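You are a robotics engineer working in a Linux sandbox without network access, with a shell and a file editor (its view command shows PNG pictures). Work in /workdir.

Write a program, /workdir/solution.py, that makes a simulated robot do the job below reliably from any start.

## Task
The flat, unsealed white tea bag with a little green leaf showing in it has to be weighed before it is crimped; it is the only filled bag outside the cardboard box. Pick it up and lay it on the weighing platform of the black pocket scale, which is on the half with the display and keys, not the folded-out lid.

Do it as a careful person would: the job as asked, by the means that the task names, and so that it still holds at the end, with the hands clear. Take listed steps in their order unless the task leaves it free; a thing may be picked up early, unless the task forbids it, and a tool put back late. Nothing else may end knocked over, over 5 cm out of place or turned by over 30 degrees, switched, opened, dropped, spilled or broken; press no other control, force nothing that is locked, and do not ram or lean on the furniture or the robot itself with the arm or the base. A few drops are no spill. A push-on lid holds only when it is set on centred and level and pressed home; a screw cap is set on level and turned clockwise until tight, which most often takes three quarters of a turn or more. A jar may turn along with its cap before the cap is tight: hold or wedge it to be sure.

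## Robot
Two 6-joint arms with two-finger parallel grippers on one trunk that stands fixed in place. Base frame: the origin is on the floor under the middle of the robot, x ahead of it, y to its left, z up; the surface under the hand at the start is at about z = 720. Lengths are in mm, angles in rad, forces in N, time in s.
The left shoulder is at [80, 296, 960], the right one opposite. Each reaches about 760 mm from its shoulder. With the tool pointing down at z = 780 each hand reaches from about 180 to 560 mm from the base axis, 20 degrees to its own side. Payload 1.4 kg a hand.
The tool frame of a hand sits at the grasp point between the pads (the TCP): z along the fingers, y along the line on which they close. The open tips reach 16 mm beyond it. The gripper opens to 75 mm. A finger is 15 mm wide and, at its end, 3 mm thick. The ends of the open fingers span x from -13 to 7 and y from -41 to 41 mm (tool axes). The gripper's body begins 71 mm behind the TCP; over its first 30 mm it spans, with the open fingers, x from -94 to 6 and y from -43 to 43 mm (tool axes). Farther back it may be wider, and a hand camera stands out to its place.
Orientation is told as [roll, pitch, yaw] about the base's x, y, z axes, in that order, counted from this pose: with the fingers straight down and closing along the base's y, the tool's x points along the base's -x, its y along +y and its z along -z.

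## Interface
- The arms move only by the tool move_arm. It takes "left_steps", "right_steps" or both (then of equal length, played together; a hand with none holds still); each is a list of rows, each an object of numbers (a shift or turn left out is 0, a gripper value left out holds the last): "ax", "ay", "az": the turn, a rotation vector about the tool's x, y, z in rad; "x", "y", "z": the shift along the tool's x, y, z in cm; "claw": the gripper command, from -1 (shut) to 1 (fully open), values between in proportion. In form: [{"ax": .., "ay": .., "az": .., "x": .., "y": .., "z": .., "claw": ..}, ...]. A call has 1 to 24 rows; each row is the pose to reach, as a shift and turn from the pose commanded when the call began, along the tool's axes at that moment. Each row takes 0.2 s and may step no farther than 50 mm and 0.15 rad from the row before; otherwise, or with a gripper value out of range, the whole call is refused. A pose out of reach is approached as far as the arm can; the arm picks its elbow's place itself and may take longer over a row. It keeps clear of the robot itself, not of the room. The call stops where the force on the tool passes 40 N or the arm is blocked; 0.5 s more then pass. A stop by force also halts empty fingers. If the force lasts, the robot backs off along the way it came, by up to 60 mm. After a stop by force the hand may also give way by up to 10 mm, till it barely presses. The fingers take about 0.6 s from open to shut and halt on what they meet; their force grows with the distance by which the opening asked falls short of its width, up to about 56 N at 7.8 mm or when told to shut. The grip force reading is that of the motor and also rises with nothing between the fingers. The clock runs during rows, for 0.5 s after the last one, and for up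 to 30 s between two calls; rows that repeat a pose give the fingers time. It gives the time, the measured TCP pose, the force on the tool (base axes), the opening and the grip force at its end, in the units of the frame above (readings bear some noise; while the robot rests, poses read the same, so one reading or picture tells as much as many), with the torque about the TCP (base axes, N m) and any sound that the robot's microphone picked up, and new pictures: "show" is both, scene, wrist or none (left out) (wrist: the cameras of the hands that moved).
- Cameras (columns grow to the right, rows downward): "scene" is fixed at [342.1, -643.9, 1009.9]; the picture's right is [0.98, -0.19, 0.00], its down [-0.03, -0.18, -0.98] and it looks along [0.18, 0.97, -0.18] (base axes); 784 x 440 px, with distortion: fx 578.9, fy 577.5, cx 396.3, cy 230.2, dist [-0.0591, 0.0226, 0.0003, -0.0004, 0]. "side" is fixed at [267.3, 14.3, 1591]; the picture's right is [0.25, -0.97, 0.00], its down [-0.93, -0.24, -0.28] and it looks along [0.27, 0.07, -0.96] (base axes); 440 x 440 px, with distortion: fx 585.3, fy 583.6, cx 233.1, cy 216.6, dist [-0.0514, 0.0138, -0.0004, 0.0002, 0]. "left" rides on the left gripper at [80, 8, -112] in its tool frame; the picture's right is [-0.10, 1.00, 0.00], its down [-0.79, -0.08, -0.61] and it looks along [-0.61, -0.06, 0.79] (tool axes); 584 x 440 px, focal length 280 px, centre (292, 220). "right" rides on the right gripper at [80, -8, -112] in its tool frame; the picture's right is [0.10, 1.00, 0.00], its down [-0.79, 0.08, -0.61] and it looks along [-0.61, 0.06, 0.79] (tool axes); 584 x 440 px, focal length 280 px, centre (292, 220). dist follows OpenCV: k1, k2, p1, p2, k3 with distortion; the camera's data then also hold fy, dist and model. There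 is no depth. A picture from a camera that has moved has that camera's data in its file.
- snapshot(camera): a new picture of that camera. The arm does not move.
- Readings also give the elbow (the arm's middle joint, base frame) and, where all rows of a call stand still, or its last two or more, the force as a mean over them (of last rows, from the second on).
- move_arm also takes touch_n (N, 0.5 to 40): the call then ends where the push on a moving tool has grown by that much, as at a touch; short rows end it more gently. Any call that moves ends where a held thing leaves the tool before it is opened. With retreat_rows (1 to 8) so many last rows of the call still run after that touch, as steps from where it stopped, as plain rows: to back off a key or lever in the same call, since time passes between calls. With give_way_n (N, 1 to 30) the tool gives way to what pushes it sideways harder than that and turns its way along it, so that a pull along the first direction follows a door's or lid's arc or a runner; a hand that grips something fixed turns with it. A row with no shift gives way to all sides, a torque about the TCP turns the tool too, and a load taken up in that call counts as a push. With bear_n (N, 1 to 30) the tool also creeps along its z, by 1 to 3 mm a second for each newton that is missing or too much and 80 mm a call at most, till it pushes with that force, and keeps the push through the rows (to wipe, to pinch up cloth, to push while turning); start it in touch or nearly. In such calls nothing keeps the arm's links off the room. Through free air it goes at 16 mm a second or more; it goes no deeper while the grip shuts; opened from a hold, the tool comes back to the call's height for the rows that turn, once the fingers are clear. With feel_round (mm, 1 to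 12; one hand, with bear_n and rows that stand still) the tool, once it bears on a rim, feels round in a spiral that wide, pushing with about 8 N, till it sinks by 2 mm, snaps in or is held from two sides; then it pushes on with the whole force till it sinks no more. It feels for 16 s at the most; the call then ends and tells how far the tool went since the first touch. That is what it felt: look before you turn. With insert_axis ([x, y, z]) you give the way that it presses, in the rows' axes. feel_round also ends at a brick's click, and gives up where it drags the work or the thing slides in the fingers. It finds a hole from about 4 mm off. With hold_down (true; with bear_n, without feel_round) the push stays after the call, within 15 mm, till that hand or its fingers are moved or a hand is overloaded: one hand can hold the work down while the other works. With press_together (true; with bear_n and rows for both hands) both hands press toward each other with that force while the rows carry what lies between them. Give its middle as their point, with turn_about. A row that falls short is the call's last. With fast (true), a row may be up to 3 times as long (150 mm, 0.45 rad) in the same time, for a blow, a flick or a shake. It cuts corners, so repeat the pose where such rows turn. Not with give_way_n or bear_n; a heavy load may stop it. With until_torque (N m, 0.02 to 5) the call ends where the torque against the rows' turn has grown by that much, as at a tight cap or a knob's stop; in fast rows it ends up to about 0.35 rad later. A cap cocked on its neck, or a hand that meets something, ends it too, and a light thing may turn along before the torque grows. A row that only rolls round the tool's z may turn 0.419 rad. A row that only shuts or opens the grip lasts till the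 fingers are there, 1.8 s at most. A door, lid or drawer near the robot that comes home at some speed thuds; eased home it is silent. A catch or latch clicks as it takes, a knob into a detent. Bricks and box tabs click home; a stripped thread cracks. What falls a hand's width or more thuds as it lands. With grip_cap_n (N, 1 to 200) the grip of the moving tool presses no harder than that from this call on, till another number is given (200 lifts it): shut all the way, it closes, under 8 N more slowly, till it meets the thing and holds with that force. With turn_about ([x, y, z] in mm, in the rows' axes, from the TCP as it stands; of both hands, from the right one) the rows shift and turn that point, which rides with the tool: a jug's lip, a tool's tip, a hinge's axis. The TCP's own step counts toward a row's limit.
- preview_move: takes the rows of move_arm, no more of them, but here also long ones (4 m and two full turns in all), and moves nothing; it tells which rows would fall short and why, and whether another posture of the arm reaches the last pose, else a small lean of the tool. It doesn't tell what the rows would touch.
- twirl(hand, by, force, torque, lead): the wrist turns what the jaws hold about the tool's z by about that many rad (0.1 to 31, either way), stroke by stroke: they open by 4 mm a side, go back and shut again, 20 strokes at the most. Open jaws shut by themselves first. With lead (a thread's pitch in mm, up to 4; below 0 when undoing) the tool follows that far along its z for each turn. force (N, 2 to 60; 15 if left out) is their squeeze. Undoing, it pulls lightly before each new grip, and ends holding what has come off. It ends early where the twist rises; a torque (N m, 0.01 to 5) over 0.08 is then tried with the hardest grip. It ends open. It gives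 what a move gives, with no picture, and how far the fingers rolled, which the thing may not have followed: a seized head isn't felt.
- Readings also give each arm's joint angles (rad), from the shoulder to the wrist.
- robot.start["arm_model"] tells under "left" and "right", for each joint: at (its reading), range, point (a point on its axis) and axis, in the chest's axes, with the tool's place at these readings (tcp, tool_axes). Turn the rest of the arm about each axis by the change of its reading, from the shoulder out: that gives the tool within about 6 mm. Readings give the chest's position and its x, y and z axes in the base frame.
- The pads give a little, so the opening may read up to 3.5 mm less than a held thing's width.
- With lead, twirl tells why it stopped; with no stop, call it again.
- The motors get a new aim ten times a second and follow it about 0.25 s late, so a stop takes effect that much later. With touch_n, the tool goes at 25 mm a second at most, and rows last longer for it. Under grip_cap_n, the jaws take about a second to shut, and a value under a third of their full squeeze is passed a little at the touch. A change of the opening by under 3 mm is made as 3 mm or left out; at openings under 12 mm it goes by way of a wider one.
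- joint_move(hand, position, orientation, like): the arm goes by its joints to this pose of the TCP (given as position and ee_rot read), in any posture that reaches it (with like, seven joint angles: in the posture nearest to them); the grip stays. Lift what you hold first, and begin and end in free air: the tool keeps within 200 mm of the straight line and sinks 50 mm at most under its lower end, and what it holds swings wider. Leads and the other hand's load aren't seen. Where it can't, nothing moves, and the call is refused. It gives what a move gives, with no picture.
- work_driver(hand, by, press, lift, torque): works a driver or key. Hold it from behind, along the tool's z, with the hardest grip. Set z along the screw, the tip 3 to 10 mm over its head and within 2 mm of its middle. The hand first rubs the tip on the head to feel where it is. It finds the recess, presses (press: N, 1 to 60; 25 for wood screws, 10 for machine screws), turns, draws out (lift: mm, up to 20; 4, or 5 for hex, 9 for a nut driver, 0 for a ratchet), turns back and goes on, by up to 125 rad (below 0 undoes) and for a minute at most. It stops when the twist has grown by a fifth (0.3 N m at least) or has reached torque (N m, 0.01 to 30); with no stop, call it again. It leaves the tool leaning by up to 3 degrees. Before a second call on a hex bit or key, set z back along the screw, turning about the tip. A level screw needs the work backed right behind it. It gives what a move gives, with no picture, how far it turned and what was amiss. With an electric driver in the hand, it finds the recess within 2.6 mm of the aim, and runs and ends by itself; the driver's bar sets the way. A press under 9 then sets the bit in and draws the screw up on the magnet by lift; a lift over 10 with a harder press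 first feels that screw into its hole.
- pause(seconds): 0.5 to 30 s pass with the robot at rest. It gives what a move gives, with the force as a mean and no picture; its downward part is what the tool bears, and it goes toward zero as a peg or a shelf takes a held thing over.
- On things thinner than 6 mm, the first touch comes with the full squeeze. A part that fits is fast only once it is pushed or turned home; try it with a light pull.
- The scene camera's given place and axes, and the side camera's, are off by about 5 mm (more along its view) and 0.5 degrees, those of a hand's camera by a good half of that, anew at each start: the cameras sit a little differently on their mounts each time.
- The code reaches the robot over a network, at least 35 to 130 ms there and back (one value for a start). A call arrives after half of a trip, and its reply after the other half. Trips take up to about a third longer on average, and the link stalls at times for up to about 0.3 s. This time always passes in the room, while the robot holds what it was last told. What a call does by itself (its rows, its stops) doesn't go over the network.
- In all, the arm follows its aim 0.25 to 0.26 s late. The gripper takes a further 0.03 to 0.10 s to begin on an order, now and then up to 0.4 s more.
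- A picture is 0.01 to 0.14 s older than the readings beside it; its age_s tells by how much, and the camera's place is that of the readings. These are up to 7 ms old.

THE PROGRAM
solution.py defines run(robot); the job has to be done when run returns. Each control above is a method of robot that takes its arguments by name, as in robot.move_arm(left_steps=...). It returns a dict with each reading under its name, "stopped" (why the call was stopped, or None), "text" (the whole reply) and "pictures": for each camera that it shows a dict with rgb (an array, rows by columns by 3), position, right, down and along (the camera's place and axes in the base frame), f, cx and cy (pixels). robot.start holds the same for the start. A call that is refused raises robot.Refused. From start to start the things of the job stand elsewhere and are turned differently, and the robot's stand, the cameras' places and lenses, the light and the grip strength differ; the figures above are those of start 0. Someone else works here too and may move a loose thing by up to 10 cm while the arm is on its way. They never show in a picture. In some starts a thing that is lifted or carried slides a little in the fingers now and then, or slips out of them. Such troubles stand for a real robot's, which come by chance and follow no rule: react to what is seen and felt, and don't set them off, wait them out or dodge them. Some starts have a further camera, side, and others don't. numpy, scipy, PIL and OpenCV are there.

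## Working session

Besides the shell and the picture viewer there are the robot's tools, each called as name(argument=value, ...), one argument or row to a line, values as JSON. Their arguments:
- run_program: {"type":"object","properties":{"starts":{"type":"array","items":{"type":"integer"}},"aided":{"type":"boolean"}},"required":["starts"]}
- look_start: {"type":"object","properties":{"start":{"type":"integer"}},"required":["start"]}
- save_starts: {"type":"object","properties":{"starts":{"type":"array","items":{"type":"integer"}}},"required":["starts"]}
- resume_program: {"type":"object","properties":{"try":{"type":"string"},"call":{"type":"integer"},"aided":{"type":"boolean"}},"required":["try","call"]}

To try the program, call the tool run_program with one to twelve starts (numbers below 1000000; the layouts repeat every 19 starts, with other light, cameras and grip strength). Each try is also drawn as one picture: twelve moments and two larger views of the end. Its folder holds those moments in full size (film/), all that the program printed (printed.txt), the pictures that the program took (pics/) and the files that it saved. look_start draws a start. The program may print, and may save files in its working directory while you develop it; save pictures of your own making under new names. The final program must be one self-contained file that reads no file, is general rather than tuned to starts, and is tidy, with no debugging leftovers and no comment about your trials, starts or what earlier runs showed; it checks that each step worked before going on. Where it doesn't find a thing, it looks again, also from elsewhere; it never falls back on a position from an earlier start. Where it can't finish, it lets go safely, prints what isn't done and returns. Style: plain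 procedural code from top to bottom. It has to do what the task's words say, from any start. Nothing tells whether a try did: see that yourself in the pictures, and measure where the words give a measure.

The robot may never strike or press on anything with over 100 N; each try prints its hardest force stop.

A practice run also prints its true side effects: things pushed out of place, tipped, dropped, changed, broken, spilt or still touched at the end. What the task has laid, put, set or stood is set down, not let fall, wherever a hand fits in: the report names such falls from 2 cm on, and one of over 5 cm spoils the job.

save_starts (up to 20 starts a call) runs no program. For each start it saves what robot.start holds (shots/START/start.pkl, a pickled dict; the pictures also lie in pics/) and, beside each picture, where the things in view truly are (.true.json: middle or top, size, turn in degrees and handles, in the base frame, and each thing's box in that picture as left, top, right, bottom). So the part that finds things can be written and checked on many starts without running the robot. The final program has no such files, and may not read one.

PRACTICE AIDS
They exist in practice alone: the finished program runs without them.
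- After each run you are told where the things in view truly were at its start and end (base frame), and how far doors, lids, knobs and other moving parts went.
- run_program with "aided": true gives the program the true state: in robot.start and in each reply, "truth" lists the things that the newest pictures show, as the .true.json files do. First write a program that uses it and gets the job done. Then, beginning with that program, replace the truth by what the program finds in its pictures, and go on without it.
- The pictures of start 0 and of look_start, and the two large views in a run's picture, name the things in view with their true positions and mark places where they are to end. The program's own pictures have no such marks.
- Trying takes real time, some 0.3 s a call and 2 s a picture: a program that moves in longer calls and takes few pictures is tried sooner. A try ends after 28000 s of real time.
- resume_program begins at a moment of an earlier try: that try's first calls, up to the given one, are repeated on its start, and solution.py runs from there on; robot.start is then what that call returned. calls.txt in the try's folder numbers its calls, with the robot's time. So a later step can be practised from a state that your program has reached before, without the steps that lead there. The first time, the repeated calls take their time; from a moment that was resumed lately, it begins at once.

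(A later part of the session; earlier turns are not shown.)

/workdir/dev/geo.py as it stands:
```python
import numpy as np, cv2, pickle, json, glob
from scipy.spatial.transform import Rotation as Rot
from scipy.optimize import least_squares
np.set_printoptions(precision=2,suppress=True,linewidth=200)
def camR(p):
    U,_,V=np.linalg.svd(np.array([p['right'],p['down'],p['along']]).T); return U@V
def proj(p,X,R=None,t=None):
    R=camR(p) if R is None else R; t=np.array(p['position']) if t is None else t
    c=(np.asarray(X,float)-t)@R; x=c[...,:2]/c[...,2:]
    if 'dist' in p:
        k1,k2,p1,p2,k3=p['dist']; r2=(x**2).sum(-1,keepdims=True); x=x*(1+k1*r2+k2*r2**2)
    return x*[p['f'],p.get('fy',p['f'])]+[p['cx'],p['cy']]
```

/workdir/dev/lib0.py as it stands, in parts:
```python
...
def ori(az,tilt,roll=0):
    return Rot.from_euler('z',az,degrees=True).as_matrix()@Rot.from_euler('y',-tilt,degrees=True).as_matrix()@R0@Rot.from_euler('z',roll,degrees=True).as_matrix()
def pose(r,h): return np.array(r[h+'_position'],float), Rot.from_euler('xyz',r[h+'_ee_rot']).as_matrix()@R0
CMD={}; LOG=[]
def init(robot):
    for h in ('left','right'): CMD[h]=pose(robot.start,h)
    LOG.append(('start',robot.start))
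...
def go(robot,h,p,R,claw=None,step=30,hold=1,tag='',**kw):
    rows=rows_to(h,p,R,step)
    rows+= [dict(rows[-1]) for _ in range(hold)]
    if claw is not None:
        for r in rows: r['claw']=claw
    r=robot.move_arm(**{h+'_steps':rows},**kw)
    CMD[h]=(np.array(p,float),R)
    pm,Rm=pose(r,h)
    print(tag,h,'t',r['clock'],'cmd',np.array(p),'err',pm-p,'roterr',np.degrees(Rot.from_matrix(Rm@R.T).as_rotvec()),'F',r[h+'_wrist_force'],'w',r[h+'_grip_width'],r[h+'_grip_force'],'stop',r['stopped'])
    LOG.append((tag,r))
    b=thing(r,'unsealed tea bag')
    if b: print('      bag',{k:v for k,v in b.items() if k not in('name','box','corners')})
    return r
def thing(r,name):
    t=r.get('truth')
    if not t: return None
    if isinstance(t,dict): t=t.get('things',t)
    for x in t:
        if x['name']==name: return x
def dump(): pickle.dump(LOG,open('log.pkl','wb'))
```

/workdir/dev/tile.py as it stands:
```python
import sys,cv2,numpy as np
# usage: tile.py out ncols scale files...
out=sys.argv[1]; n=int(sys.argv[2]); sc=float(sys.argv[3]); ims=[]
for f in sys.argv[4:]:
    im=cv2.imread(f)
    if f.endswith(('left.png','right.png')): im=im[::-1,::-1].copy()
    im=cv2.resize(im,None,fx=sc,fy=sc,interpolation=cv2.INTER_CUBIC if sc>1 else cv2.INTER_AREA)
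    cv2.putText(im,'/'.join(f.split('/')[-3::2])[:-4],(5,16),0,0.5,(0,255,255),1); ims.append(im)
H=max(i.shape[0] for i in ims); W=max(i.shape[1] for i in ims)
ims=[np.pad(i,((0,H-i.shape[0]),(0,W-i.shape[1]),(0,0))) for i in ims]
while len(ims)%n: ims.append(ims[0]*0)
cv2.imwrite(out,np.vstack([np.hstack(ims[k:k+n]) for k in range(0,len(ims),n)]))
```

View /workdir/dev/a.png

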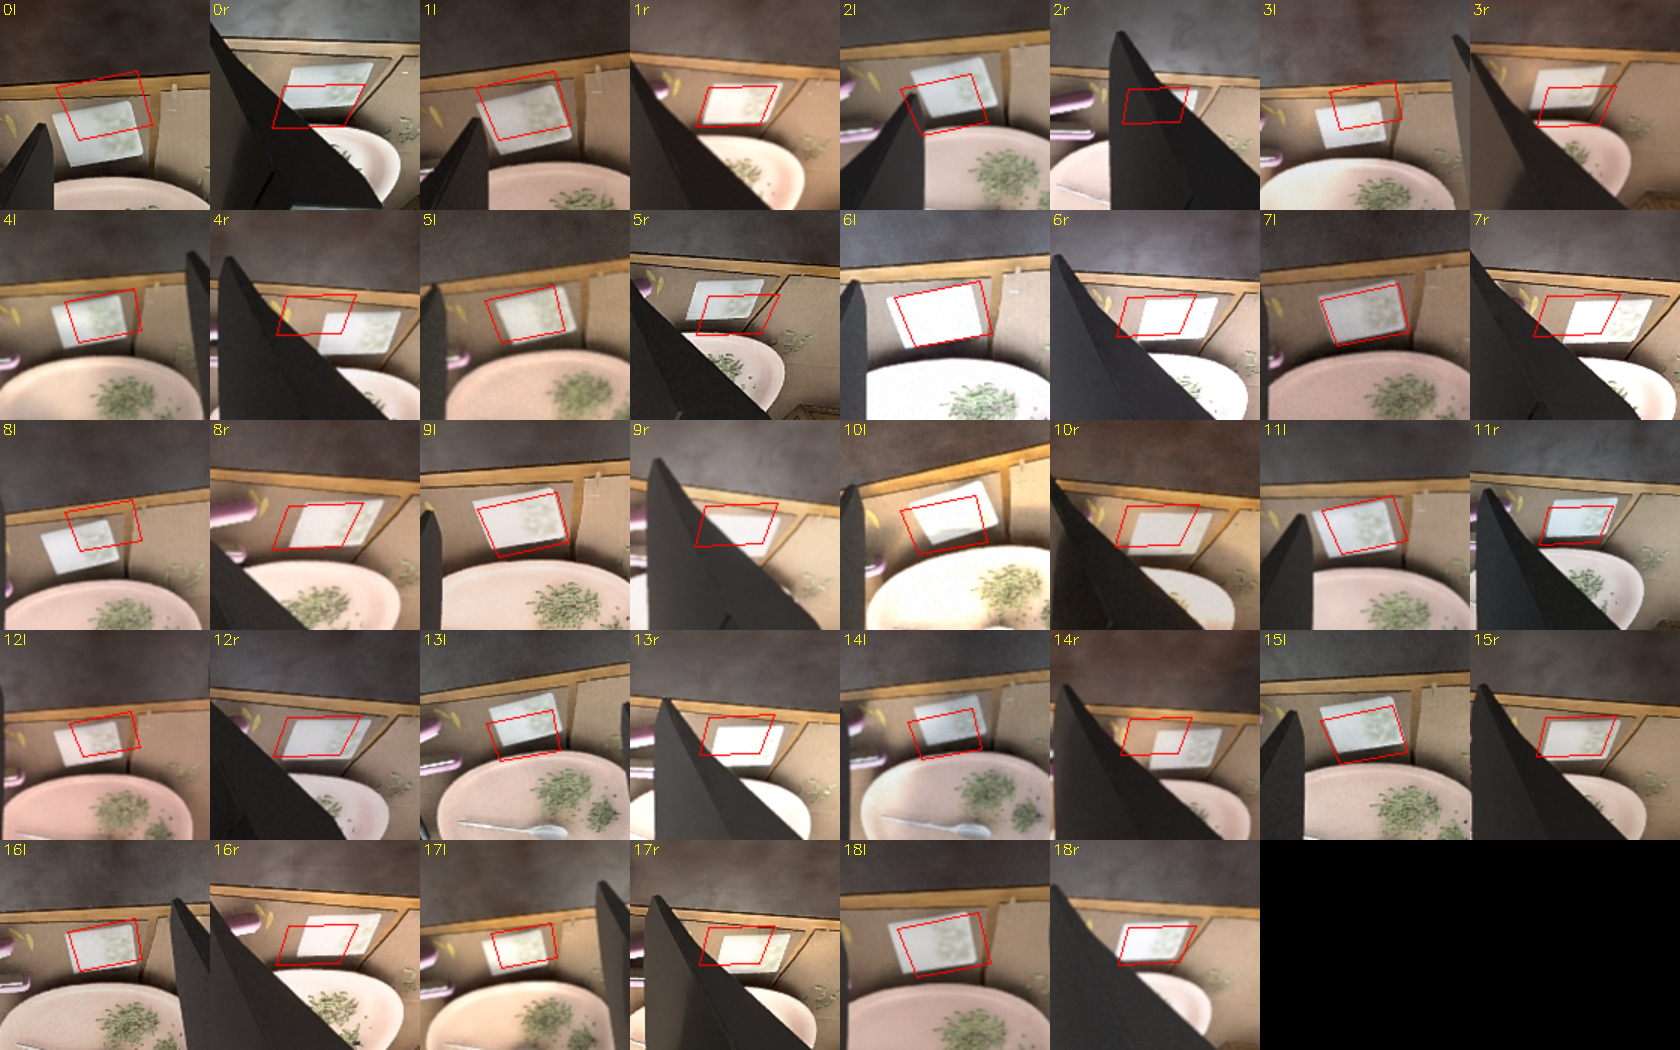

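```bash
cd /workdir; python3 - <<'E'
import sys; sys.path.insert(0,'dev')
from geo import *
for i in range(19):
    s=pickle.load(open(f'shots/{i}/start.pkl','rb'))
    for c in ('left','right'):
        p=s['pictures'][c]; T=json.load(open(f'shots/{i}/pics/000_{c}.true.json'))['things']
        obs=[]
        for t in T:
            if 'box' not in t: continue
            if t['name']=='unsealed tea bag':
                C=np.array(t['own_corners']); C=C+ (C-C.mean(0))/44*1.5
                obs.append((C,t['box']))
            elif t['name'] in('dried leaf','scale tare key','scale power key'):
                obs.append((np.array([t['centre']]),t['box']))
        tcp=np.array(s[c+'_position']); R=camR(p); t0=p['position']
        def res(x):
            dR=Rot.from_rotvec(x[:3]).as_matrix(); r=[]
            for X,b in obs:
                uv=proj(p,X,dR@R,tcp+x[3:]+dR@(t0-tcp))+.5
                if len(X)==1: r+=list(uv[0]-[(b[0]+b[2])/2,(b[1]+b[3])/2])
                else: r+=list(np.r_[uv.min(0),uv.max(0)]-b)
            return np.r_[r,x[3:]/15,x[:3]/0.1]
        f=least_squares(res,np.zeros(6),loss='soft_l1',x_scale=[.01]*3+[1]*3)
        print(i,c,len(obs),'rot',np.degrees(f.x[:3]),'tcp',f.x[3:],'rms %.1f'%np.median(abs(f.fun[:-6])))
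E
```

```text
0 left 5 rot [-1.17  3.33  1.11] tcp [-12.14  13.19  -0.6 ] rms 0.2
0 right 4 rot [-0.21 -1.88 -3.7 ] tcp [-4.14  7.2   5.42] rms 0.3
1 left 5 rot [-0.92 -0.09 -2.6 ] tcp [-7.32 10.6  -6.46] rms 0.2
1 right 4 rot [-1.68  0.73 -1.08] tcp [-4.08 -0.68 21.57] rms 0.4
2 left 6 rot [-1.79 -3.18 -0.35] tcp [ 0.84 -2.58 -0.15] rms 0.3
2 right 1 rot [-1.74 -1.75  0.36] tcp [-1.71 -1.5   1.8 ] rms 4.5
3 left 2 rot [1.13 2.59 3.71] tcp [-6.53 -0.73  1.25] rms 0.1
3 right 5 rot [ 2.55 -1.37 -0.99] tcp [0.89 0.24 2.94] rms 0.4
4 left 3 rot [2.1  0.15 3.18] tcp [-6.21 -1.71  2.74] rms 0.2
4 right 3 rot [-4.49  3.48 -2.96] tcp [ -4.95 -13.18  16.6 ] rms 0.6
5 left 3 rot [-1.35 -1.35 -2.93] tcp [-6.55  3.97 -1.67] rms 0.3
5 right 4 rot [ 0.65 -0.7  -1.46] tcp [-9.29  5.07 23.39] rms 0.4
6 left 3 rot [ 0.12 -1.58  1.3 ] tcp [-6.41  6.16 -1.8 ] rms 0.3
6 right 4 rot [-2.42  1.52 -3.17] tcp [-6.26  0.12 12.45] rms 0.3
7 left 4 rot [ 1.83 -1.49  0.62] tcp [-0.97 -5.23 -2.61] rms 0.3
7 right 6 rot [-2.12  1.89 -1.93] tcp [ 5.79 -6.38  0.85] rms 0.2
8 left 1 rot [3.78 3.51 2.93] tcp [-4.32  2.24  3.49] rms 0.2
8 right 5 rot [ 0.18  0.86 -0.77] tcp [ 7.93 -8.76 -3.96] rms 0.4
9 left 4 rot [-0.27 -2.04  1.51] tcp [ 1.45  1.84 -6.12] rms 0.4
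9 right 4 rot [-2.26  0.52  2.12] tcp [ 0.33 -0.63  5.95] rms 0.2
10 left 4 rot [ 0.34 -4.43 -8.6 ] tcp [-4.95 15.2  -0.26] rms 0.4
10 right 6 rot [-1.57  1.39 -0.4 ] tcp [ 3.73 -1.38 -0.42] rms 0.3
11 left 5 rot [0.64 1.03 3.83] tcp [-2.38 -0.96  1.29] rms 0.2
11 right 2 rot [-0.99 -0.02 -2.53] tcp [-9.83  2.61 19.88] rms 0.6
12 left 1 rot [1.24 1.43 3.6 ] tcp [-4.18  0.12  4.5 ] rms 0.2
12 right 5 rot [-0.31  0.16  0.71] tcp [ 3.37 -8.29 -0.26] rms 0.6
13 left 3 rot [ 1.54 -4.44 -1.91] tcp [-10.12  -3.53   0.98] rms 0.3
13 right 1 rot [-0.53  1.85 -1.06] tcp [-14.11 -15.38  17.41] rms 0.6
14 left 2 rot [-0.04 -3.63 -0.09] tcp [-9.94 -4.44  6.56] rms 0.4
14 right 2 rot [-1.68  3.01 -1.86] tcp [ -2.26 -18.34   9.86] rms 0.3
15 left 3 rot [-0.57 -1.58  2.5 ] tcp [-3.46 -0.58  7.44] rms 0.4
15 right 2 rot [-1.4   1.72 -1.39] tcp [-13.06  -5.3   25.04] rms 0.5
16 left 3 rot [-0.36 -0.59  3.04] tcp [-3.61 -2.56 -2.78] rms 0.2
16 right 3 rot [-2.01 -1.41 -2.34] tcp [-5.12 -3.7  11.74] rms 0.4
17 left 1 rot [0.71 0.79 2.11] tcp [-2.    0.84  0.81] rms 0.0
17 right 1 rot [-0.42  1.82 -1.71] tcp [-11.45 -16.99  12.85] rms 0.5
18 left 5 rot [ 0.51 -0.83  3.19] tcp [-3.2   2.37  3.93] rms 0.3
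18 right 2 rot [ 0.37  1.17 -1.01] tcp [-8.67 -4.25 23.83] rms 0.5
```

```bash
cd /workdir; cat > dev/e3.py <<'E'
def still(robot,h,n,claw=None,tag='',**kw):
    rows=[dict(x=0.0) for _ in range(n)]
    if claw is not None:
        cl=np.broadcast_to(claw,n) if np.ndim(claw)==0 else claw
        for r,c in zip(rows,cl): r['claw']=float(c)
    r=robot.move_arm(**{h+'_steps':rows},**kw)
    return rep(r,h,tag)
def rep(r,h,tag):
    pm,Rm=pose(r,h)
    print(tag,h,'t',r['clock'],'pos',pm,'F',r[h+'_wrist_force'],'w',r[h+'_grip_width'],r[h+'_grip_force'],'stop',r['stopped'], [l for l in r['text'].split('\n') if not l.startswith(('left_','right_','chest','clock','right joints','left joints'))])
    LOG.append((tag,r))
    b=thing(r,'unsealed tea bag')
    if b: print('      bag',b['centre'],b['top_z'],b['lies_open'],[c[2] for c in b['own_corners']])
    return r
def rel(robot,h,r,d,step=10,claw=None,tag='',**kw):
    _,R=pose(r,h); d=R.T@np.array(d,float); n=int(max(1,np.ceil(np.linalg.norm(d)/step)))
    rows=[dict(zip('xyz',map(float,d/10*(k+1)/n))) for k in range(n)]
    if claw is not None:
        for x in rows: x['claw']=claw
    return rep(robot.move_arm(**{h+'_steps':rows},**kw),h,tag)
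def run(robot):
    init(robot)
    b=np.array(thing(robot.start,'unsealed tea bag')['centre'])
    go(robot,'left',[380,330,900],ori(-30,0),tag='obs')
    az=np.degrees(np.arctan2(b[1]+300,b[0]-60))+10; R=ori(az,40)
    f=R[:,2]*16+R[:,0]*3
    go(robot,'right',b+[-40,-40,120],R,claw=-0.1,tag='above',show='wrist')
    r=go(robot,'right',b-f+[0,0,40],R,tag='near',show='wrist')
    r=go(robot,'right',b-f+[0,0,5],R,tag='near',show='wrist')
    ax=list(map(float,R.T@[0,0,-1]))
    r=still(robot,'right',10,tag='bear',bear_n=6,insert_axis=ax,show='wrist')
    r=still(robot,'right',4,claw=-1,tag='shut',bear_n=6,insert_axis=ax,show='wrist')
    r=rel(robot,'right',r,[0,0,80],tag='lift',show='both')
    r=rel(robot,'right',r,[0,0,-55],tag='down',show='wrist')
    r=still(robot,'right',4,claw=-0.5,tag='open',show='wrist')
    r=rel(robot,'right',r,[-20,-20,80],tag='lift',show='wrist')
    dump()
E
sed -i "s/if b: print('      bag',{k:v for k,v in b.items() if k not in('name','box','corners')})/if b: print('      bag',b['centre'],b['top_z'],b['lies_open'])/" dev/lib0.py
cat dev/lib0.py dev/e3.py > solution.py
```

```text
(no output)
```

run_program(
  starts=[0,2,4],
  aided=true,
)

```text
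start 0: the program ran to its end; ended at 23 s after 10 calls; force stops 0; side effects: none; picture: runs/004_start0/film.png
truly, at the start (base frame, mm): unsealed tea bag middle [499.0, 163.0, 725.0], its own corners [[521.0, 203.0, 726.0], [467.0, 196.0, 726.0], [477.0, 126.0, 725.0], [531.0, 134.0, 725.0]], 100% lying open; scale platform top [636.0, -46.0, 740.0], turned 178.0 degrees; crimping iron jaw middle [501.0, 7.0, 735.0], turned to 16.0 degrees (shut 16.0, open 0.0); dried leaf middle [486.0, 88.0, 724.0], turned 8.0 degrees; crimping iron switch middle [538.0, -31.0, 747.0], slid to 7.0 (shut 0.0, open 7.0); dried leaf middle [474.0, 76.0, 724.0], turned 45.0 degrees; mini crimping iron middle [532.0, -12.0, 735.0], turned 93.0 degrees; scale lid middle [577.0, -30.0, 739.0], turned to 179.5 degrees (shut 0.0, open 180.0); dried leaf middle [545.0, 398.0, 724.0], turned 15.0 degrees; plastic plate middle [665.0, 160.0, 734.0], turned -90.0 degrees; scale tare key middle [620.0, -8.0, 737.0], slid to -0.0 (shut 0.0, open 2.0); scale power key middle [621.0, 3.0, 737.0], slid to -0.0 (shut 0.0, open 2.0); plastic spoon middle [669.0, 126.0, 730.0], turned 71.0 degrees; dried leaf middle [621.0, 404.0, 724.0], turned -28.0 degrees; pocket scale middle [638.0, -33.0, 732.0], turned 178.0 degrees; dried leaf middle [601.0, 478.0, 724.0], turned -55.0 degrees
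truly, at the end (base frame, mm): unsealed tea bag middle [502.0, 167.0, 727.0], its own corners [[526.0, 201.0, 726.0], [474.0, 186.0, 724.0], [476.0, 138.0, 729.0], [529.0, 145.0, 725.0]], 79% lying open; scale platform top [636.0, -46.0, 740.0], turned 178.0 degrees; dried leaf middle [486.0, 88.0, 724.0], turned 8.0 degrees; dried leaf middle [474.0, 76.0, 724.0], turned 45.0 degrees; crimping iron jaw middle [501.0, 7.0, 735.0], turned to 16.0 degrees (shut 16.0, open 0.0); mini crimping iron middle [532.0, -12.0, 735.0], turned 93.0 degrees; plastic plate middle [665.0, 160.0, 734.0], turned -90.0 degrees; crimping iron switch middle [538.0, -31.0, 747.0], slid to 7.0 (shut 0.0, open 7.0); plastic spoon middle [669.0, 126.0, 730.0], turned 71.0 degrees; scale power key middle [621.0, 3.0, 737.0], slid to -0.0 (shut 0.0, open 2.0); scale lid middle [577.0, -30.0, 739.0], turned to 179.5 degrees (shut 0.0, open 180.0); scale tare key middle [620.0, -8.0, 737.0], slid to -0.0 (shut 0.0, open 2.0); pocket scale middle [638.0, -33.0, 732.0], turned 178.0 degrees; dried leaf middle [545.0, 398.0, 724.0], turned 15.0 degrees; dried leaf middle [601.0, 478.0, 724.0], turned -55.0 degrees; dried leaf middle [827.0, 89.0, 724.0], turned -82.0 degrees
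truly, parts that move: crimping iron jaw turns from 16 (shut) to 0 (open) degrees: 16 at the start, 16 to 16 on the way, 16 at the end; crimping iron switch slides from 0 (shut) to 7 (open) mm: 7 at the start, 7 to 7 on the way, 7 at the end; scale lid turns from 0 (shut) to 180 (open) degrees: 179.5 at the start, 179.5 to 179.5 on the way, 179.5 at the end; scale tare key slides from 0 (shut) to 2 (open) mm: -0 at the start, -0 to -0 on the way, -0 at the end; scale power key slides from 0 (shut) to 2 (open) mm: -0 at the start, -0 to -0 on the way, -0 at the end
obs left t 2.0 cmd [380 330 900] err [1.  1.3 0.4] roterr [-0.13  0.8   0.04] F [6.9, -1.4, -0.2] w 75.0 0.0 stop None
      bag [499.0, 163.0, 725.0] 728.0 1.0
above right t 5.1 cmd [459. 123. 845.] err [ 0.7 -0.8  4.5] roterr [ 0.04 -0.13 -0.62] F [-2.4, -3.1, 1.1] w 33.4 0.1 stop None
      bag [499.0, 163.0, 725.0] 728.0 1.0
near right t 6.5 cmd [494.59 156.34 779.19] err [2.21 2.26 8.11] roterr [ 0.64 -0.69 -0.5 ] F [-7.4, -7.3, 1.4] w 33.4 0.1 stop None
      bag [499.0, 163.0, 725.0] 728.0 1.0
near right t 7.7 cmd [494.59 156.34 744.19] err [ 1.41  2.76 10.71] roterr [ 0.47 -0.52 -0.35] F [-1.6, -0.3, 2.4] w 33.4 0.1 stop None
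      bag [499.0, 163.0, 725.0] 728.0 1.0
bear right t 10.3 pos [501.5 164.9 738.3] F [-5.0, -4.6, 5.3] w 33.4 0.0 stop None []
      bag [506.0, 170.0, 725.0] 727.0 1.0 [726.0, 725.0, 725.0, 725.0]
shut right t 15.1 pos [513.8 178.8 736.4] F [-3.7, -3.4, 7.8] w 1.8 55.8 stop None []
      bag [515.0, 186.0, 727.0] 738.0 0.67 [728.0, 725.0, 728.0, 727.0]
lift right t 17.4 pos [497.3 161.1 754.1] F [11.2, 11.0, -3.8] w 1.8 56.2 stop None []
      bag [497.0, 167.0, 738.0] 753.0 0.63 [735.0, 733.0, 746.0, 724.0]
down right t 19.2 pos [509.6 174.2 738.1] F [-8.5, -8.1, 5.9] w 1.8 55.9 stop None []
      bag [510.0, 181.0, 727.0] 739.0 0.65 [725.0, 725.0, 730.0, 727.0]
open right t 20.8 pos [509.4 175.  738.5] F [-2.9, -2.8, 4.6] w 18.6 0.1 stop None []
      bag [512.0, 180.0, 727.0] 735.0 0.81 [725.0, 724.0, 726.0, 728.0]
lift right t 23.2 pos [485.9 149.9 786.8] F [4.4, 5.0, -1.9] w 18.7 0.1 stop None []
      bag [502.0, 167.0, 727.0] 737.0 0.79 [726.0, 724.0, 729.0, 725.0]

start 2: the program ran to its end; ended at 22 s after 10 calls; force stops 0; side effects: none; picture: runs/004_start2/film.png
truly, at the start (base frame, mm): unsealed tea bag middle [499.0, 113.0, 725.0], its own corners [[521.0, 153.0, 726.0], [467.0, 146.0, 726.0], [477.0, 77.0, 725.0], [531.0, 84.0, 725.0]], 100% lying open; scale platform top [653.0, -89.0, 740.0], turned -100.0 degrees; dried leaf middle [486.0, 38.0, 724.0], turned 8.0 degrees; dried leaf middle [551.0, 294.0, 724.0], turned -15.0 degrees; dried leaf middle [474.0, 26.0, 724.0], turned 45.0 degrees; dried leaf middle [545.0, 348.0, 724.0], turned 15.0 degrees; crimping iron jaw middle [501.0, -43.0, 735.0], turned to 16.0 degrees (shut 16.0, open 0.0); dried leaf middle [621.0, 355.0, 724.0], turned -28.0 degrees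; mini crimping iron middle [532.0, -62.0, 735.0], turned 93.0 degrees; plastic plate middle [665.0, 110.0, 734.0], turned -90.0 degrees; plastic spoon middle [669.0, 76.0, 730.0], turned 71.0 degrees; dried leaf middle [601.0, 428.0, 724.0], turned -55.0 degrees; scale power key middle [602.0, -98.0, 737.0], slid to -0.0 (shut 0.0, open 2.0); scale tare key middle [613.0, -99.0, 737.0], slid to -0.0 (shut 0.0, open 2.0)
truly, at the end (base frame, mm): unsealed tea bag middle [503.0, 112.0, 728.0], its own corners [[525.0, 147.0, 724.0], [474.0, 131.0, 724.0], [485.0, 81.0, 725.0], [523.0, 93.0, 725.0]], 71% lying open; scale platform top [653.0, -89.0, 740.0], turned -100.0 degrees; dried leaf middle [486.0, 38.0, 724.0], turned 8.0 degrees; dried leaf middle [474.0, 26.0, 724.0], turned 45.0 degrees; crimping iron jaw middle [501.0, -43.0, 735.0], turned to 16.0 degrees (shut 16.0, open 0.0); mini crimping iron middle [532.0, -62.0, 735.0], turned 93.0 degrees; plastic plate middle [665.0, 110.0, 734.0], turned -90.0 degrees; plastic spoon middle [669.0, 76.0, 730.0], turned 71.0 degrees; dried leaf middle [551.0, 294.0, 724.0], turned -15.0 degrees; scale power key middle [602.0, -98.0, 737.0], slid to -0.0 (shut 0.0, open 2.0); scale tare key middle [613.0, -99.0, 737.0], slid to -0.0 (shut 0.0, open 2.0); dried leaf middle [545.0, 348.0, 724.0], turned 15.0 degrees; pocket scale middle [640.0, -85.0, 732.0], turned -100.0 degrees; scale lid middle [630.0, -145.0, 739.0], turned to 180.0 degrees (shut 0.0, open 180.0); dried leaf middle [621.0, 355.0, 724.0], turned -28.0 degrees; dried leaf middle [601.0, 428.0, 724.0], turned -55.0 degrees
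truly, parts that move: crimping iron jaw turns from 16 (shut) to 0 (open) degrees: 16 at the start, 16 to 16 on the way, 16 at the end; scale power key slides from 0 (shut) to 2 (open) mm: -0 at the start, -0 to -0 on the way, -0 at the end; scale tare key slides from 0 (shut) to 2 (open) mm: -0 at the start, -0 to -0 on the way, -0 at the end; scale lid turns from 0 (shut) to 180 (open) degrees: 180 at the start, 180 to 180 on the way, 180 at the end
obs left t 2.0 cmd [380 330 900] err [1.3 0.3 1.1] roterr [ 0.71 -0.14  0.09] F [2.2, -0.4, 1.2] w 74.9 0.1 stop None
      bag [499.0, 113.0, 725.0] 728.0 1.0
above right t 5.2 cmd [459.  73. 845.] err [-3.3 -1.   2.6] roterr [-0.37 -0.   -0.27] F [-1.7, -1.5, -0.5] w 33.9 0.0 stop None
      bag [499.0, 113.0, 725.0] 728.0 1.0
near right t 6.7 cmd [494.22 106.6  779.19] err [-1.32 -0.    5.31] roterr [ 0.05 -0.31 -0.15] F [-4.7, -5.0, 1.0] w 33.9 0.1 stop None
      bag [499.0, 113.0, 725.0] 728.0 1.0
near right t 7.9 cmd [494.22 106.6  744.19] err [-1.22  0.6   4.21] roterr [-0.23 -0.1  -0.21] F [-3.3, -2.8, 1.8] w 33.9 0.0 stop None
      bag [499.0, 114.0, 725.0] 728.0 1.0
bear right t 10.5 pos [504.3 117.3 746.4] F [-4.9, -3.7, 5.2] w 33.9 0.0 stop None []
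      bag [512.0, 125.0, 725.0] 728.0 1.0 [726.0, 726.0, 725.0, 725.0]
shut right t 13.4 pos [511.9 125.1 745.6] F [-5.6, -5.0, 8.0] w 1.8 51.2 stop None []
      bag [520.0, 131.0, 728.0] 739.0 0.66 [725.0, 726.0, 724.0, 725.0]
lift right t 15.6 pos [495.2 109.5 771.8] F [-0.1, -0.2, -2.8] w 1.8 51.0 stop None []
      bag [500.0, 114.0, 749.0] 759.0 0.63 [742.0, 738.0, 749.0, 746.0]
down right t 17.5 pos [504.5 118.9 746.7] F [-6.2, -5.7, 4.7] w 1.8 51.0 stop None []
      bag [511.0, 124.0, 728.0] 738.0 0.66 [724.0, 727.0, 725.0, 726.0]
open right t 19.5 pos [505.6 119.5 748.3] F [-1.9, -1.0, 0.9] w 18.5 0.1 stop None []
      bag [513.0, 124.0, 727.0] 737.0 0.74 [724.0, 724.0, 724.0, 724.0]
lift right t 22.0 pos [482.7  99.4 804.3] F [3.7, 2.9, -2.3] w 18.5 0.0 stop None []
      bag [503.0, 112.0, 728.0] 738.0 0.71 [724.0, 724.0, 725.0, 725.0]

start 4: the program ran to its end; ended at 21 s after 10 calls; force stops 0; side effects: none; picture: runs/004_start4/film.png
truly, at the start (base frame, mm): unsealed tea bag middle [499.0, 113.0, 725.0], its own corners [[521.0, 153.0, 726.0], [467.0, 146.0, 726.0], [477.0, 76.0, 725.0], [531.0, 84.0, 725.0]], 100% lying open; scale platform top [663.0, -106.0, 740.0], turned -151.0 degrees; crimping iron jaw middle [501.0, -43.0, 735.0], turned to 16.0 degrees (shut 16.0, open 0.0); dried leaf middle [474.0, 26.0, 724.0], turned 45.0 degrees; dried leaf middle [486.0, 38.0, 724.0], turned 8.0 degrees; mini crimping iron middle [532.0, -62.0, 735.0], turned 93.0 degrees; scale lid middle [605.0, -123.0, 739.0], turned to 180.0 degrees (shut 0.0, open 180.0); scale power key middle [624.0, -72.0, 737.0], slid to -0.0 (shut 0.0, open 2.0); scale tare key middle [629.0, -81.0, 737.0], slid to -0.0 (shut 0.0, open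 2.0); leaf sack middle [627.0, -357.0, 908.0], turned -90.0 degrees; pocket scale middle [658.0, -94.0, 732.0], turned -151.0 degrees; plastic plate middle [665.0, 110.0, 734.0], turned -90.0 degrees; plastic spoon middle [669.0, 76.0, 730.0], turned 71.0 degrees
truly, at the end (base frame, mm): unsealed tea bag middle [500.0, 111.0, 727.0], its own corners [[519.0, 151.0, 728.0], [466.0, 137.0, 726.0], [485.0, 73.0, 728.0], [518.0, 86.0, 737.0]], 92% lying open; scale platform top [663.0, -106.0, 740.0], turned -151.0 degrees; dried leaf middle [486.0, 38.0, 724.0], turned 8.0 degrees; dried leaf middle [474.0, 26.0, 724.0], turned 45.0 degrees; crimping iron jaw middle [501.0, -43.0, 735.0], turned to 16.0 degrees (shut 16.0, open 0.0); mini crimping iron middle [532.0, -62.0, 735.0], turned 93.0 degrees; plastic plate middle [667.0, 111.0, 734.0], turned -91.0 degrees; plastic spoon middle [671.0, 76.0, 730.0], turned 71.0 degrees; scale power key middle [624.0, -72.0, 737.0], slid to -0.0 (shut 0.0, open 2.0); scale tare key middle [629.0, -81.0, 737.0], slid to -0.0 (shut 0.0, open 2.0); scale lid middle [605.0, -123.0, 739.0], turned to 180.0 degrees (shut 0.0, open 180.0); pocket scale middle [658.0, -94.0, 732.0], turned -151.0 degrees; dried leaf middle [621.0, 354.0, 724.0], turned -28.0 degrees; dried leaf middle [827.0, 39.0, 724.0], turned -82.0 degrees; dried leaf middle [818.0, -22.0, 724.0], turned -125.0 degrees; dried leaf middle [833.0, 15.0, 724.0], turned -115.0 degrees
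truly, parts that move: crimping iron jaw turns from 16 (shut) to 0 (open) degrees: 16 at the start, 16 to 16 on the way, 16 at the end; scale lid turns from 0 (shut) to 180 (open) degrees: 180 at the start, 180 to 180 on the way, 180 at the end; scale power key slides from 0 (shut) to 2 (open) mm: -0 at the start, -0 to -0 on the way, -0 at the end; scale tare key slides from 0 (shut) to 2 (open) mm: -0 at the start, -0 to -0 on the way, -0 at the end
obs left t 2.4 cmd [380 330 900] err [-1.3  0.9  1.9] roterr [ 0.25 -0.14 -0.02] F [-3.6, 0.3, 0.9] w 75.0 0.0 stop None
      bag [499.0, 113.0, 725.0] 728.0 1.0
above right t 5.6 cmd [459.  73. 845.] err [ 1.3 -2.2  4. ] roterr [-0.05 -0.34 -0.63] F [-6.5, -5.5, -0.2] w 33.7 0.0 stop None
      bag [499.0, 113.0, 725.0] 728.0 1.0
near right t 7.0 cmd [494.22 106.6  779.19] err [ 3.18 -1.2   4.91] roterr [ 0.22 -0.65 -0.36] F [-4.1, -5.3, 1.6] w 33.7 0.1 stop None
      bag [499.0, 113.0, 725.0] 728.0 1.0
near right t 8.2 cmd [494.22 106.6  744.19] err [ 5.88  1.9  14.41] roterr [ 0.88 -1.3  -0.42] F [-1.3, -1.6, 4.0] w 33.7 0.1 stop None
      bag [502.0, 117.0, 725.0] 728.0 1.0
bear right t 10.9 pos [504.8 115.  757.7] F [-5.7, -5.7, 9.1] w 33.7 0.1 stop None []
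      bag [508.0, 124.0, 725.0] 728.0 1.0 [725.0, 726.0, 727.0, 725.0]
shut right t 12.9 pos [509.5 120.2 758.4] F [-3.2, -3.3, 7.6] w 1.4 50.8 stop None []
      bag [521.0, 122.0, 727.0] 738.0 0.89 [729.0, 726.0, 724.0, 738.0]
lift right t 15.1 pos [497.1 108.4 787.6] F [-0.9, -1.6, -3.4] w 1.4 51.2 stop None []
      bag [506.0, 108.0, 743.0] 764.0 0.8 [740.0, 724.0, 747.0, 764.0]
down right t 16.9 pos [503.9 116.5 759.7] F [-1.6, -0.7, 3.5] w 1.4 51.0 stop None []
      bag [512.0, 118.0, 726.0] 738.0 0.91 [729.0, 725.0, 724.0, 738.0]
open right t 18.6 pos [505.6 117.7 759.3] F [-3.1, -5.6, 3.5] w 18.4 0.0 stop None []
      bag [511.0, 121.0, 726.0] 735.0 0.95 [727.0, 725.0, 729.0, 734.0]
lift right t 21.0 pos [483.4  93.7 818.2] F [6.8, 6.8, -2.0] w 18.4 0.1 stop None []
      bag [500.0, 111.0, 727.0] 737.0 0.92 [728.0, 726.0, 728.0, 737.0]
```

```bash
cd /workdir; A=runs/004_start0/pics; B=runs/004_start2/pics; C=runs/004_start4/pics; python3 dev/tile.py dev/a.png 4 0.85 $A/005_right.png $A/006_right.png $A/007_right.png $A/010_right.png $B/005_right.png $B/006_right.png $B/007_right.png $B/010_right.png $C/005_right.png $C/006_right.png $C/007_right.png $C/010_right.png
```

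```text
[ WARN:0@0.040] global loadsave.cpp:275 findDecoder imread_('runs/004_start0/pics/007_right.png'): can't open/read file: check file path/integrity
Traceback (most recent call last):
  File "/workdir/dev/tile.py", line 6, in <module>
    if f.endswith(('left.png','right.png')): im=im[::-1,::-1].copy()
                                                ~~^^^^^^^^^^^
TypeError: 'NoneType' object is not subscriptable
```

View /workdir/dev/a.png

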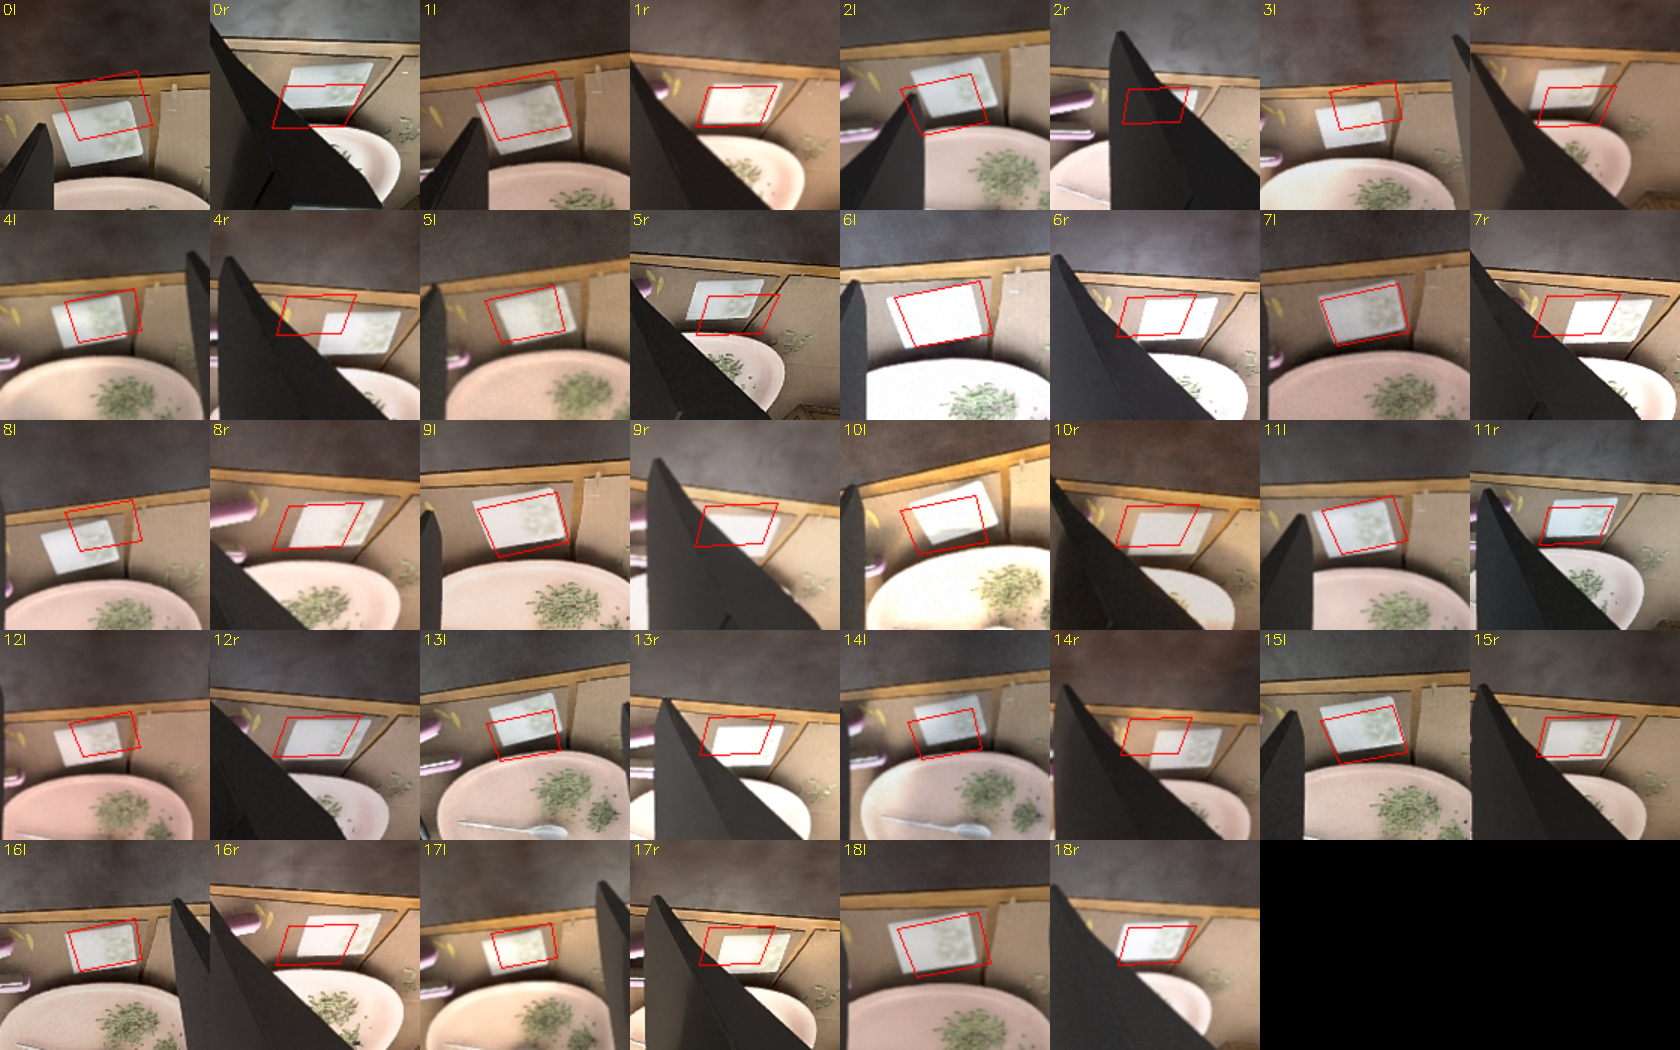

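```bash
cd /workdir; ls runs/004_start0/pics/*right.png; F=""; for r in 0 2 4; do L=($(ls runs/004_start$r/pics/*right.png)); F="$F ${L[4]} ${L[5]} ${L[6]} ${L[9]}"; done; python3 dev/tile.py dev/a.png 4 0.85 $F
```

```text
runs/004_start0/pics/000_right.png
runs/004_start0/pics/002_right.png
runs/004_start0/pics/004_right.png
runs/004_start0/pics/005_right.png
runs/004_start0/pics/006_right.png
runs/004_start0/pics/008_right.png
runs/004_start0/pics/009_right.png
runs/004_start0/pics/010_right.png
runs/004_start0/pics/011_right.png
runs/004_start0/pics/012_right.png
```

View /workdir/dev/a.png

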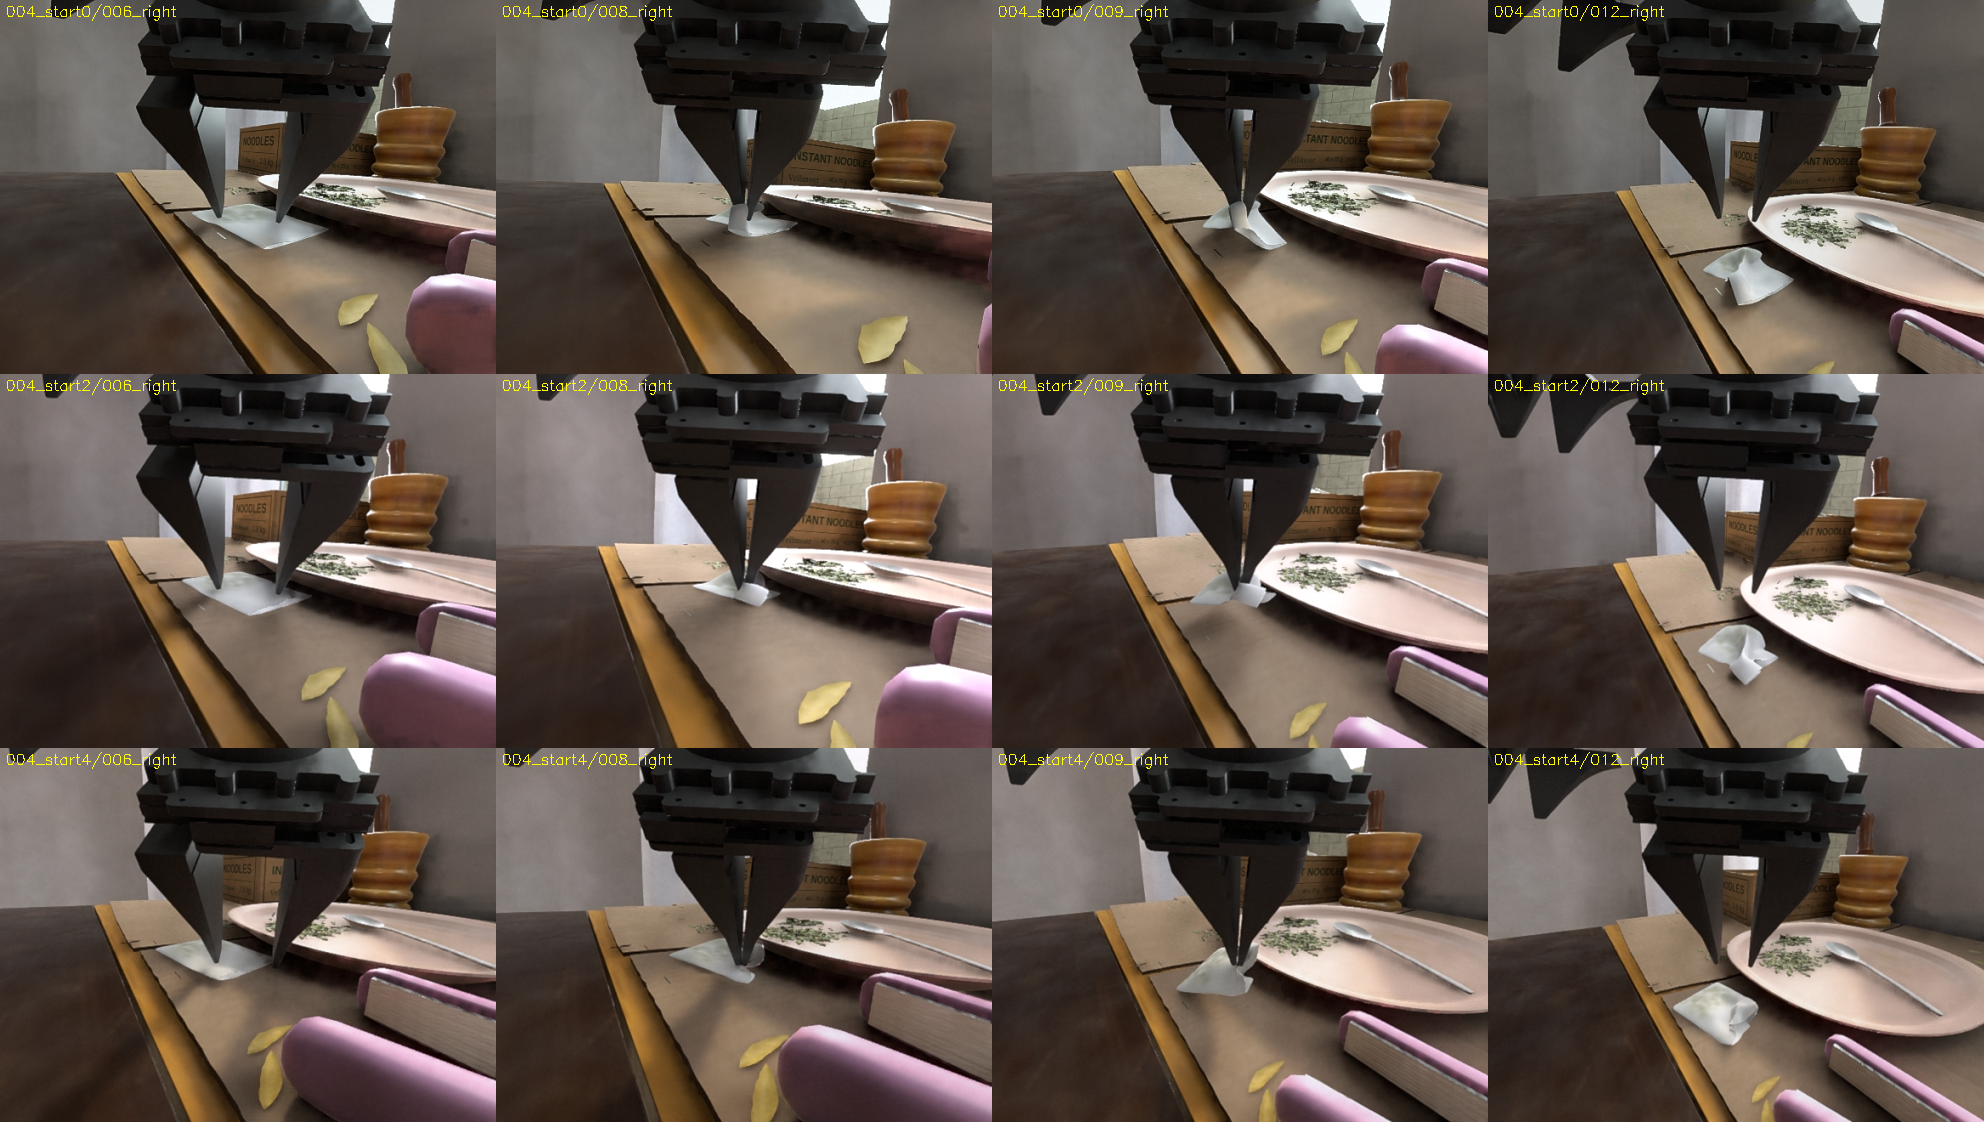

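```bash
cd /workdir; cat > dev/e4.py <<'E'
def run(robot):
    init(robot)
    T=robot.start
    b=np.array(thing(T,'unsealed tea bag')['centre']); s=np.array(thing(T,'scale platform')['top'])
    import builtins
    go(robot,'left',[330,340,920],ori(-25,5),claw=-0.85,tag='Lover',show='wrist')
    go(robot,'right',[430,-20,900],ori(20,10),claw=-0.85,tag='Rover',show='wrist')
    R=ori(20,40); f=R[:,2]*16; u=np.array([np.cos(.35),np.sin(.35),0])
    go(robot,'right',s-f-70*u+[0,0,120],R,tag='Sfar',show='wrist')
    go(robot,'right',s-f-10*u+[0,0,45],R,tag='Snear',show='wrist')
    go(robot,'right',[480,20,860],ori(25,40),tag='mid')
    R=ori(25,42); f=R[:,2]*16; u=np.array([np.cos(.43),np.sin(.43),0])
    go(robot,'right',b-f-50*u+[0,0,110],R,claw=-0.45,tag='Bfar',show='wrist')
    go(robot,'right',b-f-15*u+[0,0,42],R,tag='Bnear',show='wrist')
    dump()
E
sed -i "s/^    print(tag,h/    if not QUIET: print(tag,h/; s/^    if b: print('      bag',b\['centre'\],b\['top_z'\],b\['lies_open'\])$/    if b and not QUIET: print('      bag',b['centre'],b['top_z'],b['lies_open'])/; s/^CMD={}; LOG=\[\]/CMD={}; LOG=[]; QUIET=False/; s/^    LOG.append((tag,r))$/    r['cmd']=dict(CMD); LOG.append((tag,r))/" dev/lib0.py; (cat dev/lib0.py; echo QUIET=True; cat dev/e4.py) > solution.py
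```

```text
(no output)
```

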